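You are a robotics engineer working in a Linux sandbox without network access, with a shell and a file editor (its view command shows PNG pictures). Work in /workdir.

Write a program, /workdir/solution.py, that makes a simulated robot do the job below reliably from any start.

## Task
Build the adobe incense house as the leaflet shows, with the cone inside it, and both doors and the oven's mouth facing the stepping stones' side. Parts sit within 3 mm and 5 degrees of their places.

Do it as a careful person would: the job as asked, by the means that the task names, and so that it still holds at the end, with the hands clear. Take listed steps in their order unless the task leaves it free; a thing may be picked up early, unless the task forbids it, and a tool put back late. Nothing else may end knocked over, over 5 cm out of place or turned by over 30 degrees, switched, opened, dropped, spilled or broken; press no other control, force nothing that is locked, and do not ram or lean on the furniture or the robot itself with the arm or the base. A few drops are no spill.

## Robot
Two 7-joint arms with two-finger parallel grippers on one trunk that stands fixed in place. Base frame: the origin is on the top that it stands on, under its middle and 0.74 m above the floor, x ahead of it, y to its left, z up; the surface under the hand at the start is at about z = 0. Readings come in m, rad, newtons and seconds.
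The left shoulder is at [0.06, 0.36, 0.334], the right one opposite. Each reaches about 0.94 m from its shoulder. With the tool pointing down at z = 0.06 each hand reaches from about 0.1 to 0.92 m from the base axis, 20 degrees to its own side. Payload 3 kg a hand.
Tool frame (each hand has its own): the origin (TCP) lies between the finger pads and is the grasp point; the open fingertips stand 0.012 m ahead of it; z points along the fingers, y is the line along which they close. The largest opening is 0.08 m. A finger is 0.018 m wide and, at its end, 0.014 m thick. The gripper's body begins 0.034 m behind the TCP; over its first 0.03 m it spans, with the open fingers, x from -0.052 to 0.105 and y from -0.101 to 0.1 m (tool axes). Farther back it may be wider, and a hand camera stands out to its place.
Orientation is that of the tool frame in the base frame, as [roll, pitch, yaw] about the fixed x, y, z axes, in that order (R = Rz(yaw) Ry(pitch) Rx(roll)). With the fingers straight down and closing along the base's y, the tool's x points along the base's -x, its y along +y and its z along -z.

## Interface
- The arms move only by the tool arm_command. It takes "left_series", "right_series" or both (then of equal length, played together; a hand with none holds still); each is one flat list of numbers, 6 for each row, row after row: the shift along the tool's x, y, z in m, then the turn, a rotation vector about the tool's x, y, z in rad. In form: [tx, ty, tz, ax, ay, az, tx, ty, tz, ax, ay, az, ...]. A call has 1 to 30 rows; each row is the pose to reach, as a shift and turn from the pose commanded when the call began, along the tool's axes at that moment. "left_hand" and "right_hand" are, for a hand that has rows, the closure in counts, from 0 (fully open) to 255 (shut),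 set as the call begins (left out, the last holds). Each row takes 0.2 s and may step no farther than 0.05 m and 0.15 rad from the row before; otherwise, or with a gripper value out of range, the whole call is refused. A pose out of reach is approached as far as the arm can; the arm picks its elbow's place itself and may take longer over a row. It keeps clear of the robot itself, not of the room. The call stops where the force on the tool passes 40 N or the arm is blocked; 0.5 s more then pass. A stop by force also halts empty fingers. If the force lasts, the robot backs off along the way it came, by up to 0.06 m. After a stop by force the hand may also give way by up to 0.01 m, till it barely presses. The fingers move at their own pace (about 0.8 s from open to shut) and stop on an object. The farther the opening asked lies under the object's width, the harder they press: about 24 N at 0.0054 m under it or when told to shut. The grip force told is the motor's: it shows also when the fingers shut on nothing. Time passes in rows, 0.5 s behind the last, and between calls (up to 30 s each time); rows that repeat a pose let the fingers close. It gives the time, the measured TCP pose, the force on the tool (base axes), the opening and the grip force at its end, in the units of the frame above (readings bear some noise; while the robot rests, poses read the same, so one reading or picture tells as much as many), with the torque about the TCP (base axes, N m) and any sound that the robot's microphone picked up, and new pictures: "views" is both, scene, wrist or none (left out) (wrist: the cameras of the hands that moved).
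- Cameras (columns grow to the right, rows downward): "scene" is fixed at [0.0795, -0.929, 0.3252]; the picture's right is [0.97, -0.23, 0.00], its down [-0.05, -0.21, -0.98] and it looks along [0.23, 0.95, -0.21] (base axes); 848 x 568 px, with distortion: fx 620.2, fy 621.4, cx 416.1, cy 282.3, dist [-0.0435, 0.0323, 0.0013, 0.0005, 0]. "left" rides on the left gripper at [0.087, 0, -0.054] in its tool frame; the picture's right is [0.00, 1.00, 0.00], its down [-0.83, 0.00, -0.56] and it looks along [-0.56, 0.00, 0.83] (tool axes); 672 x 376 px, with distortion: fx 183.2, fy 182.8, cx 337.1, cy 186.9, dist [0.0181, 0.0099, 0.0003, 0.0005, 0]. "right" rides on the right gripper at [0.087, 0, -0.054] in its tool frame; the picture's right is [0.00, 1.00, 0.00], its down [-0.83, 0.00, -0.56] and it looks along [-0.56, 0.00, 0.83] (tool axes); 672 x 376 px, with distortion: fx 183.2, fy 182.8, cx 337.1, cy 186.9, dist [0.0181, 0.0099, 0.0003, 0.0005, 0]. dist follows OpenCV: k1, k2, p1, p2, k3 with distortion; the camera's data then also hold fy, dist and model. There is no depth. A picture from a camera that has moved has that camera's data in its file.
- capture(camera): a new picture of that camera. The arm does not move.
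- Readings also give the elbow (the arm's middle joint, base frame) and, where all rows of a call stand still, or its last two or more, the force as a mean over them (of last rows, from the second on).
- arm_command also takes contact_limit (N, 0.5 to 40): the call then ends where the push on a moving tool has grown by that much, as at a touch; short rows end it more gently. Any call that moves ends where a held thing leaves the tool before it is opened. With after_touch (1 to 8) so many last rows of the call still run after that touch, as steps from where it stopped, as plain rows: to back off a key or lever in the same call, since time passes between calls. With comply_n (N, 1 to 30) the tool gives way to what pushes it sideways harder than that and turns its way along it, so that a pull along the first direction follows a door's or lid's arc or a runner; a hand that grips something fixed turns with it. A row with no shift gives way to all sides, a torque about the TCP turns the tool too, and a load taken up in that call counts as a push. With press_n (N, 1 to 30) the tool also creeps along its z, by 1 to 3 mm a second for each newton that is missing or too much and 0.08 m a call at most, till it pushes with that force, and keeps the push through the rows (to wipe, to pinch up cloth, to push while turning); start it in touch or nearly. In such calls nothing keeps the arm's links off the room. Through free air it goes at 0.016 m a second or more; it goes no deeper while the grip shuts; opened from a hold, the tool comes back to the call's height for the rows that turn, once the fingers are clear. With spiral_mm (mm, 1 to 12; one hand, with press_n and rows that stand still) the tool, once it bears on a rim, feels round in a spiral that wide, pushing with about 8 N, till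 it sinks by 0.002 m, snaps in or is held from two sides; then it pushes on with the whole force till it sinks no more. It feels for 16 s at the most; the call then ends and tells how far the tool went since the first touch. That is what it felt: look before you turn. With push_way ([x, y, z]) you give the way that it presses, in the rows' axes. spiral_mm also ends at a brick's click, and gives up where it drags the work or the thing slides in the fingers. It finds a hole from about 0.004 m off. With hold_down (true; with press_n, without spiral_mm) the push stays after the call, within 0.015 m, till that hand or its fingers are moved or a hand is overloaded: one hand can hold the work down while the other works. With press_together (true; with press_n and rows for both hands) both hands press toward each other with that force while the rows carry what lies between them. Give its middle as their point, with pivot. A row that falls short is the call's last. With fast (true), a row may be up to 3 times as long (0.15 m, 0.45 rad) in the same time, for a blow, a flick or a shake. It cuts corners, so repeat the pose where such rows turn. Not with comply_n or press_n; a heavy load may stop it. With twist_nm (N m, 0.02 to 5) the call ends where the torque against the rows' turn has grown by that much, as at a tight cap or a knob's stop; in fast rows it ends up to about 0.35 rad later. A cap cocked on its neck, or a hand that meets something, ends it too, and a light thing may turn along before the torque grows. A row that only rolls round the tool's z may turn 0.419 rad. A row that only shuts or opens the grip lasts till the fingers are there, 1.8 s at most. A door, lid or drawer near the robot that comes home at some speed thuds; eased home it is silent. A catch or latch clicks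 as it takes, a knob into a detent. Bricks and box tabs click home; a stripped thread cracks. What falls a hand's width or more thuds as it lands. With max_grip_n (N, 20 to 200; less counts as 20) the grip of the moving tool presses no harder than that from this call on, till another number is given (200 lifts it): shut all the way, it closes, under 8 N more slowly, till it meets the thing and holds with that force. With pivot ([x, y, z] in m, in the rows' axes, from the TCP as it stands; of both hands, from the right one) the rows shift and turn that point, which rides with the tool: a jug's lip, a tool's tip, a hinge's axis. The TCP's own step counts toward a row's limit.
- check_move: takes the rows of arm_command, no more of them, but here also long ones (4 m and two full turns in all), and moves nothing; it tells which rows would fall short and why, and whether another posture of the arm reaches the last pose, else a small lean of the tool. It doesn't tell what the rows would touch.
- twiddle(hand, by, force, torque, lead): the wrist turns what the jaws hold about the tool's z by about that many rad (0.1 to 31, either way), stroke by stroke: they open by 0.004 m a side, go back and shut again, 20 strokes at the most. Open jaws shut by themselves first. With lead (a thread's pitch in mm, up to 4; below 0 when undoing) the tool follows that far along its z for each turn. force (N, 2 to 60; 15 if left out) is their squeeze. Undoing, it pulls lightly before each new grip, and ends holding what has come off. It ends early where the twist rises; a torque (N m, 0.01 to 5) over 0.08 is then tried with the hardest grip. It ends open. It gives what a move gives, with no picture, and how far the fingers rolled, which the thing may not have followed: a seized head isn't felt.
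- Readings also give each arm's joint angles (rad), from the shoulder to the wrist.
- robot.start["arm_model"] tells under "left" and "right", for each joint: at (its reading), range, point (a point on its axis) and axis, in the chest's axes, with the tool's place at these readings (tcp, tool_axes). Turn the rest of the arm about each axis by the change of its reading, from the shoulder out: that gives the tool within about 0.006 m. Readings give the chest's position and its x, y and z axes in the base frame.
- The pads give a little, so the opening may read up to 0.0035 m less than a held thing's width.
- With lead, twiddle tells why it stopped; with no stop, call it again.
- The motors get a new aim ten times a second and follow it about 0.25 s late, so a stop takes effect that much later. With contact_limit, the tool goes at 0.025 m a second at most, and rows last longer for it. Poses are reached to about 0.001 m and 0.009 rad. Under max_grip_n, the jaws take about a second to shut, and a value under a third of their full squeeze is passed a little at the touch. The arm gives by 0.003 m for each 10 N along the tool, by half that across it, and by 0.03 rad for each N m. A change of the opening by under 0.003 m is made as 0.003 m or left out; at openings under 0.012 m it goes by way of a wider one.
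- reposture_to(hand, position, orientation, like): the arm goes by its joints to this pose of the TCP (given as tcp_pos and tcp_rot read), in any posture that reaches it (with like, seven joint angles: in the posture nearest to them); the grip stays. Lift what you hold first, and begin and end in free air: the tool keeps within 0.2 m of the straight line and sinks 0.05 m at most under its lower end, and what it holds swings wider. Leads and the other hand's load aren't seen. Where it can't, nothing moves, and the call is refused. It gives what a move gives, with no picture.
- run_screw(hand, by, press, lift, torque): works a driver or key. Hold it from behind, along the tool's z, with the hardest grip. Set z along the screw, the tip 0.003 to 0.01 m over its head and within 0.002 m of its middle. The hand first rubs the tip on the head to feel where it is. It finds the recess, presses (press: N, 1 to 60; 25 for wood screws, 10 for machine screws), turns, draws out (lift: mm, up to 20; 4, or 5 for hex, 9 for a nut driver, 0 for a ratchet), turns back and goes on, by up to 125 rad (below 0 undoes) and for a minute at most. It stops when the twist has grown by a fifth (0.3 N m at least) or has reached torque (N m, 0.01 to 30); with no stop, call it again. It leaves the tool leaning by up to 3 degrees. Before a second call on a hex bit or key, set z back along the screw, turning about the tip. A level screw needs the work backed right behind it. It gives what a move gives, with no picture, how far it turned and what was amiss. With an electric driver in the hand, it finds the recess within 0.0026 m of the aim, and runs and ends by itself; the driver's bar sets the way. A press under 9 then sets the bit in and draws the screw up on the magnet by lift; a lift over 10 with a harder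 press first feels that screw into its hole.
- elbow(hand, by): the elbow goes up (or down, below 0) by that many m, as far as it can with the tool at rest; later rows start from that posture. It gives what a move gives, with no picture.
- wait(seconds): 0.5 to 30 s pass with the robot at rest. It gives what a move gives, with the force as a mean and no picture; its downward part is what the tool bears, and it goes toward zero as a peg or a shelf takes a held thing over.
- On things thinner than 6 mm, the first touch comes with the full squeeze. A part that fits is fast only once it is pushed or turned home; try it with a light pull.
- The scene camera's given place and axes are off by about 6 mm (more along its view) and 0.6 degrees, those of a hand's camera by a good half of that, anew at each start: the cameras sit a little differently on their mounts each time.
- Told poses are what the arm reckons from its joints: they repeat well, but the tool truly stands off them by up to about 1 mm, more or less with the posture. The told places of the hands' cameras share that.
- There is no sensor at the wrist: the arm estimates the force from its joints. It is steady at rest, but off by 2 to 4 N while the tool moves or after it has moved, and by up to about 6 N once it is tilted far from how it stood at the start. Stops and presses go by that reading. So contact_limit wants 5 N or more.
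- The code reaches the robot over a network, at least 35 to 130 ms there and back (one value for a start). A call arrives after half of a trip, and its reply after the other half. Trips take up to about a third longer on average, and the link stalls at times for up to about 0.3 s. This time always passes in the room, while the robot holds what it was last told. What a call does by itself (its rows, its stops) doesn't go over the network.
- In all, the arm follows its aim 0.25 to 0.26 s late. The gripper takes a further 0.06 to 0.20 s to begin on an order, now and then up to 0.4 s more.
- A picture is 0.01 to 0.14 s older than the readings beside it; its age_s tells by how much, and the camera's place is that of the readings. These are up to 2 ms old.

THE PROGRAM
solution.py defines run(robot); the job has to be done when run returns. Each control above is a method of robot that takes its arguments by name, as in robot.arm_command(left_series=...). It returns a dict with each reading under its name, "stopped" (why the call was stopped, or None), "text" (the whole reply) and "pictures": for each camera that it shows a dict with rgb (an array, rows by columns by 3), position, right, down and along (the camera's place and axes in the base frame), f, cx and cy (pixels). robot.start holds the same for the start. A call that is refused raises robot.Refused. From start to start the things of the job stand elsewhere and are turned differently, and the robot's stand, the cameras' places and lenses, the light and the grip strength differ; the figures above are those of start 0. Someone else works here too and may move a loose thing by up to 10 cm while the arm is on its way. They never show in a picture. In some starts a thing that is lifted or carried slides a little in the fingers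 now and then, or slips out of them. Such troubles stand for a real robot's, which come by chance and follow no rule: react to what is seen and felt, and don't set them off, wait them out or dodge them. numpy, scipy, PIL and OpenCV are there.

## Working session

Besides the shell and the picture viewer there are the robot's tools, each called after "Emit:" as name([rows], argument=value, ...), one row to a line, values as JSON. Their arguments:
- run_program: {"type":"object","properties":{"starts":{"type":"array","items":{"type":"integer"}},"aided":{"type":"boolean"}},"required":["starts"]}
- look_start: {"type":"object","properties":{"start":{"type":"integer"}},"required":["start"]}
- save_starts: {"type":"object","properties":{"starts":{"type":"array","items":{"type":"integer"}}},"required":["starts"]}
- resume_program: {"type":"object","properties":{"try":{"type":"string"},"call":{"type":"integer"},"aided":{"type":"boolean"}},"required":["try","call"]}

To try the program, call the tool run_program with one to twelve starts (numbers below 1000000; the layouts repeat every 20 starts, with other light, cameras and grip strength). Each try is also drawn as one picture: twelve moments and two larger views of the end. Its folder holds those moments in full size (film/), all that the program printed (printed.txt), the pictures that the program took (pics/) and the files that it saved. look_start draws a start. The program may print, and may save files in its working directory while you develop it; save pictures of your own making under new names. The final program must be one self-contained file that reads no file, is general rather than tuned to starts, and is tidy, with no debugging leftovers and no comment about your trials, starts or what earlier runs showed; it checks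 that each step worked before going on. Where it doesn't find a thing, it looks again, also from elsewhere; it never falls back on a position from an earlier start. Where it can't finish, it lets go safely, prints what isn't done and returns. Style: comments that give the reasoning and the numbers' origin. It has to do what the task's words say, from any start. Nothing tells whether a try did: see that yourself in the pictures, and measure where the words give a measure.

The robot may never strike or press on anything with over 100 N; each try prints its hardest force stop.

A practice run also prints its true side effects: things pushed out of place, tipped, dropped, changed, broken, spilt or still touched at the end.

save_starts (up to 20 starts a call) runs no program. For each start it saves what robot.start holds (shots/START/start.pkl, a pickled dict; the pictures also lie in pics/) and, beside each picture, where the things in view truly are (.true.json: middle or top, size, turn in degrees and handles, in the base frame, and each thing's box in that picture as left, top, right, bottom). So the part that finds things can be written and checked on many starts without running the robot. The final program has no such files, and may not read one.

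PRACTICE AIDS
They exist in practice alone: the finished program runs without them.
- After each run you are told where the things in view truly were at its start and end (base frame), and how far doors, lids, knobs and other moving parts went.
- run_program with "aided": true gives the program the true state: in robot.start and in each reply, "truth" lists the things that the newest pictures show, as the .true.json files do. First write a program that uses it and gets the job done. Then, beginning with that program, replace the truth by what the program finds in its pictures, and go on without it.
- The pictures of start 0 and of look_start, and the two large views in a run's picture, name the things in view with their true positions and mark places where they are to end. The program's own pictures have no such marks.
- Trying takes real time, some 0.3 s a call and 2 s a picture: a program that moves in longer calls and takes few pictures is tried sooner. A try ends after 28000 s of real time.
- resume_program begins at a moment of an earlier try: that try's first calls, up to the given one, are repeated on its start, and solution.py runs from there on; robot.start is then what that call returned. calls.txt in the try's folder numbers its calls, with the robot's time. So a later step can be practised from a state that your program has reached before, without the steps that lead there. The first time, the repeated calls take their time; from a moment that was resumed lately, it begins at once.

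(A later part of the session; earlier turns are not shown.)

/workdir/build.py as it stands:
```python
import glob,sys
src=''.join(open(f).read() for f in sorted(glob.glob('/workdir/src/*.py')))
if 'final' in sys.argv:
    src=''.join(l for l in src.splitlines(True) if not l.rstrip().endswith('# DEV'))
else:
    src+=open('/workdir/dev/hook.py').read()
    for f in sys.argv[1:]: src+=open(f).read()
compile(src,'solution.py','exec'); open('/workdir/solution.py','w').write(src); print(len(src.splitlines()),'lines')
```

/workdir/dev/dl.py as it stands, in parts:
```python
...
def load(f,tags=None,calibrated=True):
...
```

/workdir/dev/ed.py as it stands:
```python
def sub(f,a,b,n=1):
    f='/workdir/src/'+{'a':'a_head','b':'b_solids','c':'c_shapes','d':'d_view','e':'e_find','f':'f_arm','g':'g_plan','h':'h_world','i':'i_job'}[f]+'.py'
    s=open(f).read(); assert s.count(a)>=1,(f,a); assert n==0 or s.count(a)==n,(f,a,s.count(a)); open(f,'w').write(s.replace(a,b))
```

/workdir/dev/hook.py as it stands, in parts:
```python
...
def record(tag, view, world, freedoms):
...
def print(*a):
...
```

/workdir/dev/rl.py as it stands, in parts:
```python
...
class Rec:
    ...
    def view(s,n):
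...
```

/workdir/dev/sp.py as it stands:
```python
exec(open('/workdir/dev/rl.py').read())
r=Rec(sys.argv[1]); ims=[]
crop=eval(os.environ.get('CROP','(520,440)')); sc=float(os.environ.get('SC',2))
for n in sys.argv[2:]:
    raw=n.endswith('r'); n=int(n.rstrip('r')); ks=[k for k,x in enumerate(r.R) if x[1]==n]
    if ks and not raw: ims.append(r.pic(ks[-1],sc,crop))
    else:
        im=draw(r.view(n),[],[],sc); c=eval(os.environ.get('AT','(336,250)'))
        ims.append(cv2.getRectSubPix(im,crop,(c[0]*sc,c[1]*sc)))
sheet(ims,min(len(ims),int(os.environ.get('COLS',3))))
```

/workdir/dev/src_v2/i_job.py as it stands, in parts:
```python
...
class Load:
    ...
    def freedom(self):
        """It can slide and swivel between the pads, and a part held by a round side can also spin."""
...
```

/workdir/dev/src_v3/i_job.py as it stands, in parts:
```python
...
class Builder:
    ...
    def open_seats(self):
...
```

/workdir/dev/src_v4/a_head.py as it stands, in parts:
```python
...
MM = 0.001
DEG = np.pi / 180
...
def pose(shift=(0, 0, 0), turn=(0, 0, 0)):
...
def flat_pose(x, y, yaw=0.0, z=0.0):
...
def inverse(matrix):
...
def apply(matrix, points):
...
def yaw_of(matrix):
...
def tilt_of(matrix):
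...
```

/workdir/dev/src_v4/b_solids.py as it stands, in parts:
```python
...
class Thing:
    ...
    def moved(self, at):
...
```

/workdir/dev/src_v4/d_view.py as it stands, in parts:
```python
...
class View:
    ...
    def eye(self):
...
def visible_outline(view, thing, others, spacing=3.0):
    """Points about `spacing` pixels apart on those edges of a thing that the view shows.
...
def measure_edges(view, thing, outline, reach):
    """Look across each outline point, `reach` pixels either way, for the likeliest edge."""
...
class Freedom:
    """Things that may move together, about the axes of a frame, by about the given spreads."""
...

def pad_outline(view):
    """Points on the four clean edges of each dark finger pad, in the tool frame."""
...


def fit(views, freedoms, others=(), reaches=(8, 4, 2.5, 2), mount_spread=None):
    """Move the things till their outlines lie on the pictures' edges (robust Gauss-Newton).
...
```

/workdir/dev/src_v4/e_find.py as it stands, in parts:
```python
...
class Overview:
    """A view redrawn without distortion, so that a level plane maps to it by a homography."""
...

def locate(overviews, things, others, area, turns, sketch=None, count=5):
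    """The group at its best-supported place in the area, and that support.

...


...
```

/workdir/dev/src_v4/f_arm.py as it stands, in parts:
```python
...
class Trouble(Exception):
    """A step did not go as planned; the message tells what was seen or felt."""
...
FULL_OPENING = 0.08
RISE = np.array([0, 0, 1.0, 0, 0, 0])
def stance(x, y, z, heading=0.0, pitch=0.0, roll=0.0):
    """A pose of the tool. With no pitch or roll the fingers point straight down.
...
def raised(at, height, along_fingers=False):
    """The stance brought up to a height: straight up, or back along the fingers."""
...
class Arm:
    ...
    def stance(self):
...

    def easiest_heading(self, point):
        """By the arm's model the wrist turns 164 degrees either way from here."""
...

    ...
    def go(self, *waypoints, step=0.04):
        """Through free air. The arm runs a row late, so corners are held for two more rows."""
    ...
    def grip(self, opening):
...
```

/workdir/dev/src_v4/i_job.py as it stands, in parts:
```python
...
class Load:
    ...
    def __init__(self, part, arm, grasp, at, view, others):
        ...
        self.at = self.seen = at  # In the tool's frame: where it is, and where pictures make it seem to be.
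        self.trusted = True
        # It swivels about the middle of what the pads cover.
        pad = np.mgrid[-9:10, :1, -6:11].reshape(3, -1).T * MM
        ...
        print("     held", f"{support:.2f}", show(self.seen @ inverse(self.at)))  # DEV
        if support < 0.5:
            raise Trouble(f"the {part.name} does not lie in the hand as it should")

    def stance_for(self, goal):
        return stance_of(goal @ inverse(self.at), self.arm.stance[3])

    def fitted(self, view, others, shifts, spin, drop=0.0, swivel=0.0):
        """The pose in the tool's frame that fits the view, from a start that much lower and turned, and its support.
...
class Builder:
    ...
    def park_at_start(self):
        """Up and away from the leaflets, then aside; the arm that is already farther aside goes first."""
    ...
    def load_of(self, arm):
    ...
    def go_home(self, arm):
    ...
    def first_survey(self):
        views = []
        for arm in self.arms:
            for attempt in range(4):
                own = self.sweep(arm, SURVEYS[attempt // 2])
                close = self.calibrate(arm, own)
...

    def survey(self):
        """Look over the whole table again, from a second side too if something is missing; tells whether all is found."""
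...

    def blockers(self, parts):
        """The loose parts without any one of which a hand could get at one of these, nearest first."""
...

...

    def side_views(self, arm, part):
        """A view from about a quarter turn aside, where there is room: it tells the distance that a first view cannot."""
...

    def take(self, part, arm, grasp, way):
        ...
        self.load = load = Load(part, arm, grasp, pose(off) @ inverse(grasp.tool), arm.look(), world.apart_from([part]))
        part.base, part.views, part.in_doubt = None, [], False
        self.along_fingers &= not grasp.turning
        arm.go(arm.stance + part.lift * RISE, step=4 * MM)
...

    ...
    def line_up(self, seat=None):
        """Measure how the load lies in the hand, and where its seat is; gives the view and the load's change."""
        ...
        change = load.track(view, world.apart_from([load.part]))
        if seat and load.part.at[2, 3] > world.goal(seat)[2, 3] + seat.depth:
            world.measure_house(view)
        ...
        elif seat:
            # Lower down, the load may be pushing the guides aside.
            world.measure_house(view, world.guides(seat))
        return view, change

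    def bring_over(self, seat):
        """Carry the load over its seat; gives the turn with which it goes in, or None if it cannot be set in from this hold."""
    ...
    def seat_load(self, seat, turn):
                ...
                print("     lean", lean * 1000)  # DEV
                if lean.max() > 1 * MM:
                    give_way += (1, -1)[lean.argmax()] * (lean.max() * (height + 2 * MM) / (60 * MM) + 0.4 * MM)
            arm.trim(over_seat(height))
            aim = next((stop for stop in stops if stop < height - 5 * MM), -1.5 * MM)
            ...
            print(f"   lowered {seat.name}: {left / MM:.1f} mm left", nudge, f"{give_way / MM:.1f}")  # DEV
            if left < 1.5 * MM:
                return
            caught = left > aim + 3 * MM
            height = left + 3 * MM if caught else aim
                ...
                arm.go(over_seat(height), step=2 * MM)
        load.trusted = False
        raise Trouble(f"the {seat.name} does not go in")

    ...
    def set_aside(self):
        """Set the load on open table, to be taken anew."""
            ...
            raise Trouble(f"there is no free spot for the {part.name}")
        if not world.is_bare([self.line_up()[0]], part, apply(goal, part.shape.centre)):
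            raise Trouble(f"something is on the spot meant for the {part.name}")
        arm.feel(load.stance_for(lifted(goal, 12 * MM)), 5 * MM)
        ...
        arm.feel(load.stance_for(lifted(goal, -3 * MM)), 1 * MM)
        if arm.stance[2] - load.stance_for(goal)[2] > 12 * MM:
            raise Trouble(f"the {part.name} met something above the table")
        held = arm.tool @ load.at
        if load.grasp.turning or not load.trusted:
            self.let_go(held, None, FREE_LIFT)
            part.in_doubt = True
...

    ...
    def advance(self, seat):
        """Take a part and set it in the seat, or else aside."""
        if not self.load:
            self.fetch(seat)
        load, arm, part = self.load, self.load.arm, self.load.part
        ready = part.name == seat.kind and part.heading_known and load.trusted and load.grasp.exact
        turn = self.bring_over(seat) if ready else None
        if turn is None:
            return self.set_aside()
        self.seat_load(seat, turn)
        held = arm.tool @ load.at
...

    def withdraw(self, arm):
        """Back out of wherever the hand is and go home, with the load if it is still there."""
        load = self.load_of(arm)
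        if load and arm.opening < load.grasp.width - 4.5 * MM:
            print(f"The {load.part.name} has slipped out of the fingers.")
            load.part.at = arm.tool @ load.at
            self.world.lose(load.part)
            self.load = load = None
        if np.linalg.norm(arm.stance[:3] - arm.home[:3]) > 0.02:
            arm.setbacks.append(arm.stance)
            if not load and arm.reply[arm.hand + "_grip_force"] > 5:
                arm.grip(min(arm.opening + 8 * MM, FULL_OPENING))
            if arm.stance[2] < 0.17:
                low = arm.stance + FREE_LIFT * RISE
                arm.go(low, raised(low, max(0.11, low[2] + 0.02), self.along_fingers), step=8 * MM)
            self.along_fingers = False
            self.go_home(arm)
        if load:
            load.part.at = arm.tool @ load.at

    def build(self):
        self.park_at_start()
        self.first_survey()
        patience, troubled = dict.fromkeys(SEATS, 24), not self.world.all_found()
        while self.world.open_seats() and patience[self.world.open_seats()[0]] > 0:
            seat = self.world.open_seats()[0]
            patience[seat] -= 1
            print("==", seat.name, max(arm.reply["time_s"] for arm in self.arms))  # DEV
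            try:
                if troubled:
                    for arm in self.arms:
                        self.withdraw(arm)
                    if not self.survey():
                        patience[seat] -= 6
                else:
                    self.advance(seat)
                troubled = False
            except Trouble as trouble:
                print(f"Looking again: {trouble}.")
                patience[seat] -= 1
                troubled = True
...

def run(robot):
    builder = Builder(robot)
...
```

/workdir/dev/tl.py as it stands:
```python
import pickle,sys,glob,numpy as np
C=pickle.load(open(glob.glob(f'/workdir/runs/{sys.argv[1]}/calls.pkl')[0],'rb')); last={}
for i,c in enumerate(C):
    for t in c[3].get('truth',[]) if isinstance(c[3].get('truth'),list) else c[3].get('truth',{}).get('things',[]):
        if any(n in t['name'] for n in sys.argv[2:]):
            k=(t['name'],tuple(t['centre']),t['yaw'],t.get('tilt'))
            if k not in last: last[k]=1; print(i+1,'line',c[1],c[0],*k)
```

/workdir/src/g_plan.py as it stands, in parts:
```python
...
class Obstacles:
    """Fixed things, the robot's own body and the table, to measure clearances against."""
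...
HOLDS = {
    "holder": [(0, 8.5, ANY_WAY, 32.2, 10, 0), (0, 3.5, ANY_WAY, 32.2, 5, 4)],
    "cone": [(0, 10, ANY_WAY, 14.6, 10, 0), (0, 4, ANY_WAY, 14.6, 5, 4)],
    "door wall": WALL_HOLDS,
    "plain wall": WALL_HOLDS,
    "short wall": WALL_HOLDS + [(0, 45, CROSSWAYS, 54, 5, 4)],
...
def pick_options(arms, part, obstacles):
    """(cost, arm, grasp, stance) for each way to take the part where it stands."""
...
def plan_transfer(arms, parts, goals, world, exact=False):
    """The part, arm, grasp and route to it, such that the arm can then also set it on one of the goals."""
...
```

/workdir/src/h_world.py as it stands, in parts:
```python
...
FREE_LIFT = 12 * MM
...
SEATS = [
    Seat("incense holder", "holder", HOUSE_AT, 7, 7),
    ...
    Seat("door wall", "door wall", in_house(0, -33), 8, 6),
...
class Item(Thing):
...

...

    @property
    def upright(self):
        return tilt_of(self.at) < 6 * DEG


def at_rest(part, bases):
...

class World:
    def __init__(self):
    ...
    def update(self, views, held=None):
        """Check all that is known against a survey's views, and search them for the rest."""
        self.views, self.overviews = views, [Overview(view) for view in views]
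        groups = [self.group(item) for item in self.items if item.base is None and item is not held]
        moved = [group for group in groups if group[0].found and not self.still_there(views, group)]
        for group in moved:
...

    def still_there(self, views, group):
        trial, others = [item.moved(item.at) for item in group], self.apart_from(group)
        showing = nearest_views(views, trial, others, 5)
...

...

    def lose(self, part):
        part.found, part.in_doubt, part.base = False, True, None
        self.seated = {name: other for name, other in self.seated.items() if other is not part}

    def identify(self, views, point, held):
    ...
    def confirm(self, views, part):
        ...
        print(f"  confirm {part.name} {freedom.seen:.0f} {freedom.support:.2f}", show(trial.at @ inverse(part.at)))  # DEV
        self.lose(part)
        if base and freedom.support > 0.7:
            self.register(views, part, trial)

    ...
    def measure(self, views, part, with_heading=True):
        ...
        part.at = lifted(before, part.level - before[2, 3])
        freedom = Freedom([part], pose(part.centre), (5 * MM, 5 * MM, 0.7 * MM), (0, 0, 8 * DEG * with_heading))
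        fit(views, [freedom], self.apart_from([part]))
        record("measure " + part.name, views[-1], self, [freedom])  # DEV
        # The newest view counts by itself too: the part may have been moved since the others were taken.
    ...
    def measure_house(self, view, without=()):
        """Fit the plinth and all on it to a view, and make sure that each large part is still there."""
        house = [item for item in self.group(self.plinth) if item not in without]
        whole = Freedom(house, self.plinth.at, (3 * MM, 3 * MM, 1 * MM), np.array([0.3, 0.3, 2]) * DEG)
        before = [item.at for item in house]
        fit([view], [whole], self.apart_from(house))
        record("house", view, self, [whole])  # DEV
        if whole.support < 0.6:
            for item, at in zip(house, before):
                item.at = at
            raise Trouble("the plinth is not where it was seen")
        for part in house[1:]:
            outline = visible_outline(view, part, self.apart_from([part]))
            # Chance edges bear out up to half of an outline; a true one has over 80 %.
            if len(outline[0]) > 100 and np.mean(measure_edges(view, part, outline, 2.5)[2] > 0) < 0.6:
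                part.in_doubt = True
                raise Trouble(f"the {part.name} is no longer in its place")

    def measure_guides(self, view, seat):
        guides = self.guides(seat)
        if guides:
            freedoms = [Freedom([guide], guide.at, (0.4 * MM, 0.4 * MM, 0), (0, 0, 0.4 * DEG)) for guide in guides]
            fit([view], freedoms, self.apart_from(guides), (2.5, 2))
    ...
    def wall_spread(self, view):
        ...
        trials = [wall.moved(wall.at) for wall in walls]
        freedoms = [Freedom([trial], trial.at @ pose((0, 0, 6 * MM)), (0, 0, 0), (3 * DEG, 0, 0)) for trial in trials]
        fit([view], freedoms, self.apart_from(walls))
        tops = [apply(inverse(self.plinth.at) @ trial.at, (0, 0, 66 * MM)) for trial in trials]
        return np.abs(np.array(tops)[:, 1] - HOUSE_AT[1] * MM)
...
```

```bash
cd /workdir && cat > /tmp/e1.py <<'E'
exec(open('/workdir/dev/ed.py').read())
sub('d','''def pad_outline(view):''','''def pad_outline(view):''')
sub('e','''def locate(overviews,''','''def refit(views, things, others, frame, shifts, turns):
    """Fit a group that most likely is where it was; gives its freedom.

    A wide search may snap onto a neighbouring edge, so it counts only where it is borne out as well as a narrow one."""
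    freedoms = [Freedom([thing.moved(thing.at) for thing in things], frame, shifts, turns) for _ in range(2)]
    fit(views, freedoms[:1], others)
    fit(views, freedoms[1:], others, (2.5, 2, 2))
    best = max(freedoms, key=lambda freedom: freedom.support)
    for thing, fitted in zip(things, best.things):
        thing.at = fitted.at
    return best


def locate(overviews,''')
sub('h','''        freedom = Freedom([part], pose(part.centre), (5 * MM, 5 * MM, 0.7 * MM), (0, 0, 8 * DEG * with_heading))
        fit(views, [freedom], self.apart_from([part]))
''','''        freedom = refit(views, [part], self.apart_from([part]), pose(part.centre),
                        (5 * MM, 5 * MM, 0.7 * MM), (0, 0, 8 * DEG * with_heading))
''')
sub('h','''        house = [item for item in self.group(self.plinth) if item not in without]
        whole = Freedom(house, self.plinth.at, (3 * MM, 3 * MM, 1 * MM), np.array([0.3, 0.3, 2]) * DEG)
        before = [item.at for item in house]
        fit([view], [whole], self.apart_from(house))
        record("house", view, self, [whole])  # DEV
        if whole.support < 0.6:
            for item, at in zip(house, before):
                item.at = at
            raise Trouble("the plinth is not where it was seen")
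        for part in house[1:]:
            outline = visible_outline(view, part, self.apart_from([part]))
            # Chance edges bear out up to half of an outline; a true one has over 80 %.
            if len(outline[0]) > 100 and np.mean(measure_edges(view, part, outline, 2.5)[2] > 0) < 0.6:
                part.in_doubt = True
                raise Trouble(f"the {part.name} is no longer in its place")
''','''        house = [item for item in self.group(self.plinth) if item not in without]
        trial = levelled(house)
        whole = refit([view], trial, self.apart_from(house), trial[0].at, (3 * MM, 3 * MM, 1 * MM), np.array([0.3, 0.3, 2]) * DEG)
        if whole.support < 0.6:
            record("house", view, self, [whole])  # DEV
            raise Trouble("the plinth is not where it was seen")
        for item, fitted in zip(house, trial):
            item.at = fitted.at
        record("house", view, self, [whole])  # DEV
        self.check_house(view, without)

    def check_house(self, view, without=()):
        """Make sure that the plinth and each large part on it are where they are taken to be."""
        for item in self.group(self.plinth):
            outline = visible_outline(view, item, self.apart_from([item]))
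            # Chance edges bear out up to half of an outline; a true one has over 80 %.
            if item not in without and len(outline[0]) > 100 and np.mean(measure_edges(view, item, outline, 2.5)[2] > 0) < 0.6:
                item.in_doubt = item is not self.plinth
                raise Trouble(f"the {item.name} is no longer in its place")
''')
sub('h','''"""Fit the plinth and all on it to a view, and make sure that each large part is still there."""''','''"""Fit the plinth and all on it to a view. A slight tilt takes up what is left of the camera's error."""''')
sub('h','''class World:''','''def levelled(group):
    """Copies of a base and of what it carries, standing square on the table."""
    at = group[0].at
    change = flat_pose(*at[:2, 3], yaw_of(at)) @ inverse(at) if group[0].name not in HOLDS else np.eye(4)
    return [item.moved(change @ item.at) for item in group]


class World:''')
sub('h','''trial, others = [item.moved(item.at) for item in group], self.apart_from(group)''','''trial, others = levelled(group), self.apart_from(group)''')
sub('i','''            # Lower down, the load may be pushing the guides aside.
            world.measure_house(view, world.guides(seat))''','''            # Lower down, little of the plinth is in view, and the load may be pushing the guides aside.
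            record("low", view, world, [])  # DEV
            world.check_house(view, world.guides(seat))''')
sub('i','''                if lean.max() > 1 * MM:
                    give_way += (1, -1)[lean.argmax()] * (lean.max() * (height + 2 * MM) / (60 * MM) + 0.4 * MM)
''','''                # Two walls that seem to lean the same way show only the camera's error.
                pushed = min(lean.max(), lean.sum())
                if pushed > 1 * MM:
                    give_way += (1, -1)[lean.argmax()] * (pushed * (height + 2 * MM) / (60 * MM) + 0.4 * MM)
                    give_way = np.clip(give_way, -1.5 * MM, 1.5 * MM)
''')
sub('i','''            if left < 1.5 * MM:
                return
''','''            # The shallowest rim is 6 mm high; after a slide in the fingers the part's height may be 3 mm off.
            if left < 3.8 * MM:
                return
''')
E
python3 /tmp/e1.py && python3 build.py && grep -h "lean\|lowered.*t wall" runs/02[012]_start*/log.txt | head -150 | paste - - | cut -c1-110 | head -70
```

```text
2489 lines
     lean [ 0.0  0.0]	   lowered left wall: 30.0 mm left (0, 0) 0.0
     lean [ 0.2  0.0]	   lowered left wall: 9.8 mm left (0, 0) 0.0
     lean [ 3.8 -0.1]	   lowered left wall: -0.2 mm left (0, 0) 1.2
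     lean [ 0.0  0.0]	   lowered right wall: 58.7 mm left (0, 0) 0.0
     lean [ 0.2  0.1]	   lowered right wall: 59.1 mm left (0, 0) 0.0
     lean [ 0.1  0.1]	   lowered right wall: 59.4 mm left (-0.8, 0) 0.0
     lean [ 0.1  0.0]	   lowered right wall: 30.8 mm left (0.8, 0) 0.0
     lean [ 0.2  0.1]	   lowered right wall: 10.0 mm left (0.8, 0) 0.0
     lean [ 0.5  0.1]	   lowered right wall: -0.6 mm left (0.8, 0) 0.0
     lean [ 0.0  0.0]	   lowered right wall: 29.9 mm left (0, 0) 0.0
     lean [-6.4  0.2]	   lowered right wall: 10.0 mm left (0, 0) 0.0
     lean [ 0.3  0.4]	   lowered right wall: 4.8 mm left (0, 0) 0.0
     lean [ 0.1  0.8]	   lowered right wall: 4.6 mm left (0, 0) 0.0
     lean [ 0.1  1.7]	   lowered right wall: 6.0 mm left (-0.8, 0) -0.7
     lean [ 0.0  0.0]	   lowered right wall: 4.6 mm left (0.8, 0) -0.7
     lean [ 0.7  0.6]	   lowered right wall: 5.8 mm left (0, 0.8) -0.7
     lean [-0.0 -0.4]	   lowered right wall: 0.2 mm left (0, -0.8) -0.7
     lean [ 0.0  0.0]	   lowered right wall: 30.7 mm left (0, 0) 0.0
     lean [ 0.2 -0.5]	   lowered right wall: 10.3 mm left (0, 0) 0.0
     lean [ 0.0 -0.5]	   lowered right wall: -0.2 mm left (0, 0) 0.0
     lean [ 0.0  0.0]	   lowered left wall: 60.2 mm left (0, 0) 0.0
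     lean [ 0.0 -0.0]	   lowered left wall: 30.1 mm left (0, 0) 0.0
     lean [ 0.7  0.2]	   lowered left wall: 9.8 mm left (0, 0) 0.0
     lean [ 0.0  0.0]	   lowered left wall: 30.8 mm left (0, 0) 0.0
     lean [ 1.8  1.4]	   lowered left wall: 9.9 mm left (0, 0) 1.4
     lean [-0.0 -1.1]	   lowered left wall: -0.6 mm left (0, 0) 1.4
     lean [ 0.0  0.0]	   lowered left wall: 29.5 mm left (0, 0) 0.0
     lean [-0.1  0.0]	   lowered left wall: 9.6 mm left (0, 0) 0.0
     lean [-0.1  0.0]	   lowered left wall: 0.1 mm left (0, 0) 0.0
     lean [ 0.0  0.0]	   lowered left wall: 29.8 mm left (0, 0) 0.0
     lean [-0.1  0.1]	   lowered left wall: 9.4 mm left (0, 0) 0.0
     lean [ 0.2  0.1]	   lowered left wall: -0.1 mm left (0, 0) 0.0
     lean [ 0.0  0.0]	   lowered right wall: 30.6 mm left (0, 0) 0.0
     lean [ 1.6 -0.5]	   lowered right wall: 9.5 mm left (0, 0) 1.2
     lean [ 1.9 -0.6]	   lowered right wall: -1.0 mm left (0, 0) 2.0
     lean [ 0.0  0.0]	   lowered left wall: 30.0 mm left (0, 0) 0.0
     lean [ 0.9 -0.0]	   lowered left wall: 9.9 mm left (0, 0) 0.0
     lean [ 1.0  0.0]	   lowered left wall: 0.2 mm left (0, 0) 0.6
     lean [ 0.0  0.0]	   lowered right wall: 30.7 mm left (0, 0) 0.0
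     lean [-0.1  0.1]	   lowered right wall: 10.2 mm left (0, 0) 0.0
     lean [-0.2  0.1]	   lowered right wall: -0.7 mm left (0, 0) 0.0
     lean [ 0.0  0.0]	   lowered left wall: 30.5 mm left (0, 0) 0.0
     lean [-0.0  0.1]	   lowered left wall: 9.6 mm left (0, 0) 0.0
     lean [-0.0  0.1]	   lowered left wall: -1.5 mm left (0, 0) 0.0
     lean [ 0.0  0.0]	   lowered right wall: 30.3 mm left (0, 0) 0.0
     lean [ 0.2 -0.1]	   lowered right wall: 9.9 mm left (0, 0) 0.0
     lean [ 0.2  0.0]	   lowered right wall: -0.7 mm left (0, 0) 0.0
     lean [ 0.0  0.0]	   lowered left wall: 30.2 mm left (0, 0) 0.0
     lean [-0.3  0.4]	   lowered left wall: 9.6 mm left (0, 0) 0.0
     lean [-2.7  2.8]	   lowered left wall: 5.3 mm left (0, 0) -1.0
     lean [-2.4  3.1]	   lowered left wall: 0.7 mm left (0, 0) -1.9
     lean [ 0.0  0.0]	   lowered left wall: 29.4 mm left (0, 0) 0.0
     lean [-0.6 -0.0]	   lowered left wall: 10.6 mm left (0, 0) 0.0
     lean [-1.3  0.6]	   lowered left wall: 0.4 mm left (0, 0) 0.0
     lean [ 0.0  0.0]	   lowered left wall: 29.1 mm left (0, 0) 0.0
     lean [ 0.6 -0.6]	   lowered left wall: 9.4 mm left (0, 0) 0.0
     lean [-0.0 -0.0]	   lowered left wall: 1.3 mm left (0, 0) 0.0
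     lean [ 0.0  0.0]	   lowered left wall: 29.6 mm left (0, 0) 0.0
     lean [ 3.1 -3.2]	   lowered left wall: 10.0 mm left (0, 0) 2.0
     lean [ 0.8 -0.2]	   lowered left wall: 6.5 mm left (0, 0) 2.0
     lean [ 0.4  0.5]	   lowered left wall: 7.3 mm left (0, 0) 2.0
     lean [ 0.0  0.0]	   lowered left wall: 30.4 mm left (0, 0) 0.0
     lean [-2.5  2.6]	   lowered left wall: 9.7 mm left (0, 0) -1.8
     lean [-3.6  3.5]	   lowered left wall: 5.8 mm left (0, 0) -2.9
     lean [-2.6  3.9]	   lowered left wall: 5.6 mm left (0, 0) -4.0
     lean [-3.9  3.5]	   lowered left wall: 5.7 mm left (-0.8, 0) -5.0
     lean [-4.9  1.6]	   lowered left wall: 5.8 mm left (0.8, 0) -5.7
     lean [-1.7  1.6]	   lowered left wall: 5.8 mm left (0, 0.8) -6.4
     lean [-2.4  1.9]	   lowered left wall: 6.1 mm left (0, -0.8) -7.1
     lean [ 0.0  0.0]	   lowered left wall: 30.1 mm left (0, 0) 0.0
```

```bash
cd /workdir && awk 'NR>571{print NR": "$0}' runs/022_start80/log.txt | grep "==\|plan \|check:\|Looking\|registered\|measure chim" | grep -v "look plan" | sed -n 1,75p | cut -c1-210; python3 dev/tl.py 022_start80 barrel steel tube | tail -3
```

```text
572:   plan roof left cost 6.4 [283.2 38.5 87.7 -181.7 0.0 -0.0] [380.5 -242.0 22.5 -181.7 0.0 0.0] 6 4 0.18
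591: == left wall 1512.0
592: Looking again: no arm can take the short wall where it stands.
593: == left wall 1512.0
617:   registered short wall [285.0 67.5 7.8 -0.0 -0.0 -2.2] plinth True
625: == flat roof 1624.1
626:   plan roof left cost 1.3 [432.8 456.7 23.1 28.2 0.0 -0.0] [283.6 33.9 87.2 -1.8 0.4 0.3] 5 5 0.18
652: == upper room 1693.1
653:   plan room right cost 0.9 [199.7 180.3 34.0 89.5 0.0 0.0] [284.5 33.7 104.2 88.2 0.1 -0.4] 8 4 0.18
678: == chimney pot 1758.8
679: Looking again: no arm can take the chimney where it stands.
680: == chimney pot 1758.8
694: == chimney pot 1811.7
695: Looking again: no arm can take the chimney where it stands.
696: == chimney pot 1811.7
710: == chimney pot 1872.1
711:    check: right 7/9 [315.6 -475.4 25.5 92.0 0.0 -0.0] joint 4 at its end (1 is at the shoulder) short by 0.04 m and 0.0 rad
712:   plan chimney right cost 76.1 [315.6 -475.4 25.5 -88.0 -0.0 0.0] [386.3 -229.8 21.8 58.2 -10.3 0.0] 4 5 0.18
713:      measure chimney #224 | chimney 34 0.85 [0.2 -0.7 0.0 0.0 0.0 1.6]
715:      measure chimney #225 | chimney 74 0.89 [0.2 0.2 0.2 0.0 -0.0 -0.6]
717:    check: right 2/4 [316.2 -475.8 25.5 -87.0 -0.0 0.0] the arm would meet the robot's body short by 0.06 m and 0.0 rad
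718: Looking again: the chimney is out of the right arm's reach.
719: == chimney pot 1898.6
734: == chimney pot 1960.4
735: Looking again: no arm can take the chimney where it stands.
736: == chimney pot 1960.4
750: == chimney pot 2018.0
751:   plan chimney right cost 78.6 [315.7 -475.7 25.5 -88.1 -0.0 0.0] [391.9 -240.4 21.8 -1.7 -10.3 0.0] 4 4 0.18
752:      measure chimney #250 | chimney 33 0.91 [0.2 -0.3 -0.0 -0.0 0.0 1.4]
754:      measure chimney #251 | chimney 74 0.93 [0.1 0.2 0.2 0.0 -0.0 -0.5]
756:    check: right 2/4 [316.2 -475.8 25.5 -87.2 -0.0 0.0] the arm would meet the robot's body short by 0.06 m and 0.0 rad
757: Looking again: the chimney is out of the right arm's reach.
758: == chimney pot 2043.8
773: == chimney pot 2105.7
774: Looking again: no arm can take the chimney where it stands.
775: == chimney pot 2105.7
789: == chimney pot 2163.5
790:    check: right 7/9 [315.8 -475.3 25.6 92.0 -0.0 -0.0] joint 4 at its end (1 is at the shoulder) short by 0.038 m and 0.0 rad
791:   plan chimney right cost 81.2 [315.8 -475.3 25.6 -88.0 0.0 0.0] [386.3 -229.8 21.8 58.2 -10.3 0.0] 4 5 0.18
792:      measure chimney #276 | chimney 34 0.88 [0.3 -0.9 0.0 0.0 0.0 1.2]
794:      measure chimney #277 | chimney 75 0.84 [0.0 0.3 0.4 0.0 -0.0 -0.5]
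796:    check: right 2/4 [316.2 -475.8 25.6 -87.3 -0.0 0.0] the arm would meet the robot's body short by 0.06 m and 0.0 rad
797: Looking again: the chimney is out of the right arm's reach.
798: == chimney pot 2189.8
38 line 4 arm_command extruder barrel (0.385, -0.42, 0.05) -90.0 0
```

```bash
cd /workdir && export OMP_NUM_THREADS=1 && SC=1 CROP="(672,376)" AT="(336,188)" COLS=2 python3 dev/sp.py 022_start80 224r 225r 146r 147r
```

```text
(no output)
```

View /workdir/pics/a.png

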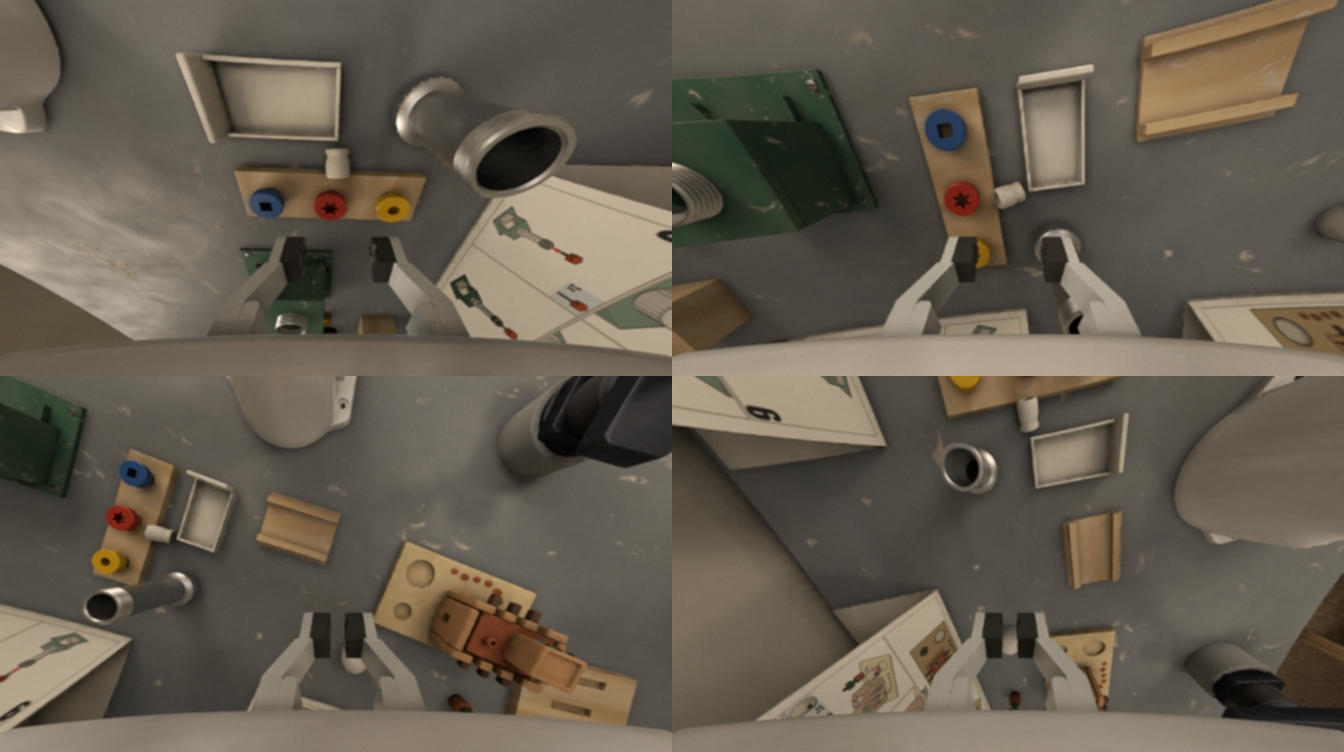

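```bash
cd /workdir && export OMP_NUM_THREADS=1 && cat > /tmp/q.py <<'E'
import pickle,glob,numpy as np
C=pickle.load(open('/workdir/runs/022_start80/calls.pkl','rb'))
for i,c in enumerate(C):
    if 709<=c[1]<=718:
        print(i+1,c[1],c[0],c[3].get('right_joint angles'),c[3].get('right_tcp_pos'), c[3].get('text','')[:330] if c[0]=='check_move' else '')
# moves by someone else
for f in sorted(glob.glob('/workdir/runs/*/calls.pkl')):
    C=pickle.load(open(f,'rb')); last={}; out=[]
    for i,c in enumerate(C):
        T=c[3].get('truth',[]); T=T if isinstance(T,list) else T.get('things',[])
        for t in T:
            if t['name'] in('short wall','roof beam'): continue
            p=np.array(t['centre']); q=last.get(t['name'])
            if q is not None and 0.012<np.linalg.norm(p-q)<0.11 and abs(p[2]-q[2])<0.002 and p[2]<0.05: out.append((i+1,t['name'],round(np.linalg.norm(p-q)*1000)))
            last[t['name']]=p
    print(f.split('/')[-2],out[:6])
E
python3 /tmp/q.py | cut -c1-420
```

```text
1176 710 check_move None None right hand would fall short: row 7 (row 7: joint 4 at its end (1 is at the shoulder); short by 0.04 m and 0.0 rad; another posture of the arm reaches the last pose)
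1177 711 check_move None None every row is in reach
1178 711 check_move None None every row is in reach
1179 712 arm_command [0.485, -0.258, -1.166, 2.1, -0.258, 1.157, -1.784] [0.4401, -0.7197, 0.3603] 
1180 712 arm_command [-0.206, -0.555, -0.34, 2.971, -0.276, 0.717, 0.939] [0.3334, -0.5034, 0.1996] 
1181 712 arm_command [0.398, -0.4, -1.117, 3.032, -0.908, 0.459, 1.705] [0.3159, -0.475, 0.1101] 
1182 712 wait [0.398, -0.4, -1.115, 3.032, -0.908, 0.459, 1.703] [0.3158, -0.475, 0.1102] 
1183 712 capture None None 
1184 714 check_move None None every row is in reach
1185 714 arm_command [0.82, -0.585, -1.405, 2.875, -0.887, 0.909, 0.407] [0.3156, -0.4656, 0.1098] 
1186 714 wait [0.82, -0.585, -1.405, 2.875, -0.887, 0.909, 0.407] [0.3156, -0.4656, 0.1098] 
1187 714 capture None None 
1188 714 arm_command [0.391, -0.405, -1.108, 3.032, -0.902, 0.468, 1.698] [0.3155, -0.4752, 0.1107] 
1189 716 check_move None None right hand would fall short: row 2, 3, 4 (row 2: the arm would meet the robot's body; short by 0.06 m and 0.0 rad; another posture of the arm reaches the last pose)
013_start5 []
014_start5 []
015_start1 []
015_start3 []
015_start4 [(442, 'chimney pot', 54)]
015_start5 []
015_start7 []
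015_start8 [(4, 'candle', 52), (5, 'candle', 52), (5, 'candle', 52), (6, 'candle', 52)]
017_start2 []
018_start2 []
019_start2 []
020_start40 []
020_start42 []
020_start49 [(80, 'incense holder', 95)]
020_start50 []
020_start53 [(5, 'candle', 52), (5, 'candle', 52), (6, 'candle', 52), (6, 'candle', 52), (7, 'candle', 52), (7, 'candle', 52)]
020_start59 [(1, 'candle', 52), (2, 'candle', 52), (2, 'candle', 52), (3, 'candle', 52), (3, 'candle', 52), (4, 'candle', 52)]
021_start61 []
021_start63 [(6, 'candle', 52), (274, 'candle', 52), (427, 'candle', 52), (444, 'upper room', 70), (564, 'candle', 52), (676, 'candle', 52)]
021_start64 []
021_start66 [(87, 'upper room', 74), (93, 'candle', 52), (94, 'candle', 52), (94, 'candle', 52), (95, 'candle', 52), (95, 'candle', 52)]
021_start67 [(129, 'incense cone', 54), (357, 'chimney pot', 47)]
021_start68 [(685, 'dome oven', 19), (923, 'clay cactus', 33)]
022_start71 [(68, 'candle', 52), (156, 'candle', 52), (294, 'candle', 52), (453, 'candle', 52), (472, 'candle', 52), (501, 'candle', 52)]
022_start76 []
022_start80 []
022_start82 [(3, 'candle', 52), (4, 'candle', 52), (6, 'candle', 52), (6, 'candle', 52), (7, 'candle', 52), (7, 'candle', 52)]
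022_start89 [(5, 'candle', 52), (571, 'chimney pot', 87)]
022_start93 [(8, 'candle', 52)]
```

```bash
cd /workdir && cat > /tmp/e2.py <<'E'
exec(open('/workdir/dev/ed.py').read())
s=open('/workdir/src/i_job.py').read()
a=s.index('    def blockers(self, parts):'); b=s.index('    def side_views(')
s=s[:a]+'''    def blockers(self, part):
        """What to take away so that a hand can get at a part: loose things, nearest first, then the house from its top."""
        def holds_without(gone):
            return len(pick_options(self.arms, part, Obstacles(world.apart_from([part] + gone))))

        def away(other):
            return np.linalg.norm(other.centre - part.centre)

        world = self.world
        built = [world.seated[seat.name] for seat in SEATS if seat.name in world.seated]
        near = [other for other in world.parts if other.found and other not in built and 0 < away(other) < 0.2]
        holds = holds_without([])
        yield from (other for other in sorted(near, key=away) if holds_without([other]) > holds)
        if built and holds_without(built) > 3 * holds:
            yield built[-1]

    def take_to_set_aside(self, parts):
        """Take one of these parts, or else what hems one in; tells whether it could."""
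        for part in itertools.chain(parts, *map(self.blockers, parts)):
            plan = plan_transfer(self.arms, [part], self.world.free_spots(part), self.world)
            if plan:
                self.take(*plan)
                return True
        return False

    def fetch(self, seat):
        """Take a part; tells whether it is the seat's, in a hold that serves there. Any other has to be set aside.

        Parts that have fallen are stood up before all else."""
        world = self.world
        if not world.plinth.found:
            raise Trouble("the plinth was not found")
        if self.take_to_set_aside(world.strays(seat.kind)):
            return False
        if not world.loose(seat.kind):
            raise Trouble(f"the {seat.kind} was not found")
        parts = [part for part in world.loose(seat.kind) if part.upright]
        plan = parts and all(map(self.learn_heading, parts)) and plan_transfer(self.arms, parts, world.goals(seat), world, True)
        if plan:
            self.take(*plan)
        elif not self.take_to_set_aside(parts):
            raise Trouble(f"no arm can take the {seat.kind} where it is")
        return bool(plan)

'''+s[b:]
open('/workdir/src/i_job.py','w').write(s)
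sub('i','''        part.base, part.views, part.in_doubt = None, [], False
''','''        world.release(part)
        part.views, part.in_doubt = [], False
''')
sub('h','''    def lose(self, part):
        part.found, part.in_doubt, part.base = False, True, None
        self.seated = {name: other for name, other in self.seated.items() if other is not part}
''','''    def release(self, part):
        """The part is no longer on its base, nor in a seat."""
        part.base = None
        self.seated = {name: other for name, other in self.seated.items() if other is not part}

    def lose(self, part):
        self.release(part)
        part.found, part.in_doubt = False, True
''')
sub('i','''        if not self.load:
            self.fetch(seat)
        load, arm, part = self.load, self.load.arm, self.load.part
        ready = part.name == seat.kind and part.heading_known and load.trusted and load.grasp.exact
        turn = self.bring_over(seat) if ready else None
        if turn is None:
            return self.set_aside()
''','''        turn = self.bring_over(seat) if not self.load and self.fetch(seat) else None
        if turn is None:
            return self.set_aside()
        load, arm, part = self.load, self.load.arm, self.load.part
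''')
# tracking no longer raises by itself
sub('i','''        if support < 0.5:
            self.trusted = False
            raise Trouble(f"the {self.part.name} does not lie in the hand as it should")
        self.at, self.seen = change @ self.at, seen
        self.part.at = view.tool @ self.at
        return change
''','''        self.in_sight = support > 0.5
        if self.in_sight:
            self.at, self.seen = change @ self.at, seen
        self.part.at = view.tool @ self.at
        return change
''')
sub('i','''        self.trusted = True
''','''        self.in_sight = True  # The latest picture bore that out.
''')
sub('i','''        if seat and load.part.at[2, 3] >''','''        if seat and not load.in_sight:
            raise Trouble(f"the {load.part.name} does not lie in the hand as it should")
        if seat and load.part.at[2, 3] >''')
sub('i','''        load.trusted = False
        raise Trouble(f"the {seat.name} does not go in")''','''        raise Trouble(f"the {seat.name} does not go in")''')
sub('i','''        if not world.is_bare([self.line_up()[0]], part, apply(goal, part.shape.centre)):
''','''        view = self.line_up()[0]
        world.check_surroundings(view, part)
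        if not world.is_bare([view], part, apply(goal, part.shape.centre)):
''')
sub('i','''        if arm.stance[2] - load.stance_for(goal)[2] > 12 * MM:
''','''        if arm.stance[2] - load.stance_for(goal)[2] > (12 * MM if load.in_sight else part.shape.radius):
''')
sub('i','''        if load.grasp.turning or not load.trusted:
''','''        if load.grasp.turning or not load.in_sight or tilt_of(held) > 5 * DEG:
''')
s=open('/workdir/src/i_job.py').read()
a=s.index('    def withdraw(self, arm):'); b=s.index('def run(robot):')
s=s[:a]+'''    def withdraw(self, arm):
        """Back out of wherever the hand is. An empty one goes on home."""
        load = self.load_of(arm)
        if load and arm.opening < load.grasp.width - 4.5 * MM:
            print(f"The {load.part.name} has slipped out of the fingers.")
            load.part.at = arm.tool @ load.at
            self.world.lose(load.part)
            self.load = load = None
        if np.linalg.norm(arm.stance[:3] - arm.home[:3]) > 0.02:
            if not load and arm.reply[arm.hand + "_grip_force"] > 5:
                arm.grip(min(arm.opening + 8 * MM, FULL_OPENING))
            if arm.stance[2] < 0.17:
                low = arm.stance + FREE_LIFT * RISE
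                arm.go(low, raised(low, max(0.11, low[2] + 0.02), self.along_fingers), step=8 * MM)
            self.along_fingers = False
            if not load:
                self.go_home(arm)

    def recover(self, first_try):
        """Back out, put the load down and look over everything anew; tells whether all is found.

        Where it is unsure what lies about, the load waits in the hand."""
        for arm in self.arms:
            self.withdraw(arm)
        if self.load and first_try and not self.world.plinth.in_doubt:
            self.set_aside()
        if self.load:
            self.go_home(self.load.arm)
            self.load.part.at = self.load.arm.tool @ self.load.at
        return self.survey()

    def build(self):
        self.park_at_start()
        self.first_survey()
        patience, troubles = dict.fromkeys(SEATS, 24), int(not self.world.all_found())
        while self.world.open_seats() and patience[self.world.open_seats()[0]] > 0:
            seat = self.world.open_seats()[0]
            patience[seat] -= 1
            print("==", seat.name, max(arm.reply["time_s"] for arm in self.arms))  # DEV
            try:
                if not troubles:
                    self.advance(seat)
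                elif not self.recover(troubles == 1):
                    patience[seat] -= 6
                troubles = 0
            except Trouble as trouble:
                print(f"Looking again: {trouble}.")
                patience[seat] -= 1
                troubles += 1
                for arm in self.arms:
                    arm.note_setback()

    def leave(self):
        """Put down what is still held, and take the hands away."""
        for _ in range(4):
            try:
                for arm in self.arms:
                    self.withdraw(arm)
                if self.load:
                    self.set_aside()
                return
            except Trouble as trouble:
                print(f"While clearing away: {trouble}.")


'''+s[b:]
open('/workdir/src/i_job.py','w').write(s)
sub('i','''        if np.linalg.norm(arm.stance[:3] - arm.home[:3]) > 0.02:
            if not load''','''        if not arm.at_home:
            if not load''')
sub('i','''                for arm in self.arms:
                    arm.note_setback()
''','''                for arm in self.arms:
                    arm.setbacks += [] if arm.at_home else [arm.stance]
''')
sub('f','''    def easiest_heading(self, point):''','''    @property
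    def at_home(self):
        return np.linalg.norm(self.stance[:3] - self.home[:3]) < 0.02

    def easiest_heading(self, point):''')
sub('h','''            record("house", view, self, [whole])  # DEV
            raise Trouble("the plinth''','''            record("house", view, self, [whole])  # DEV
            self.plinth.in_doubt = True
            raise Trouble("the plinth''')
sub('h','''item.in_doubt = item is not self.plinth''','''item.in_doubt = True''')
sub('h','''        self.views, self.overviews = views, [Overview(view) for view in views]
''','''        self.views, self.overviews = views, [Overview(view) for view in views]
        self.plinth.in_doubt = False
''')
sub('h','''        freedoms = [Freedom([trial], trial.at @ pose((0, 0, 6 * MM)), (0, 0, 0), (3 * DEG, 0, 0)) for trial in trials]
        fit([view], freedoms, self.apart_from(walls))
''','''        for wall, trial in zip(walls, trials):
            refit([view], [trial], self.apart_from([wall]), wall.at @ pose((0, 0, 6 * MM)), (0, 0, 0), (3 * DEG, 0, 0))
''')
sub('h','''        self.lose(part)
        if base and freedom.support > 0.7:''','''        self.lose(part)
        if base and freedom.support > 0.7:''')
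E
python3 /tmp/e2.py && grep -n "trusted\|\.exact" src/*.py; python3 build.py
```

```text
src/g_plan.py:87:        self.exact = exact  # It keeps the part well enough in place to set it into a seat.
src/g_plan.py:275:    picks = [(*option, part) for part in parts for option in pick_options(arms, part, obstacles[part]) if option[2].exact >= exact]
src/h_world.py:292:            # Seen from one side only, a pose is not to be trusted yet.
2524 lines
```

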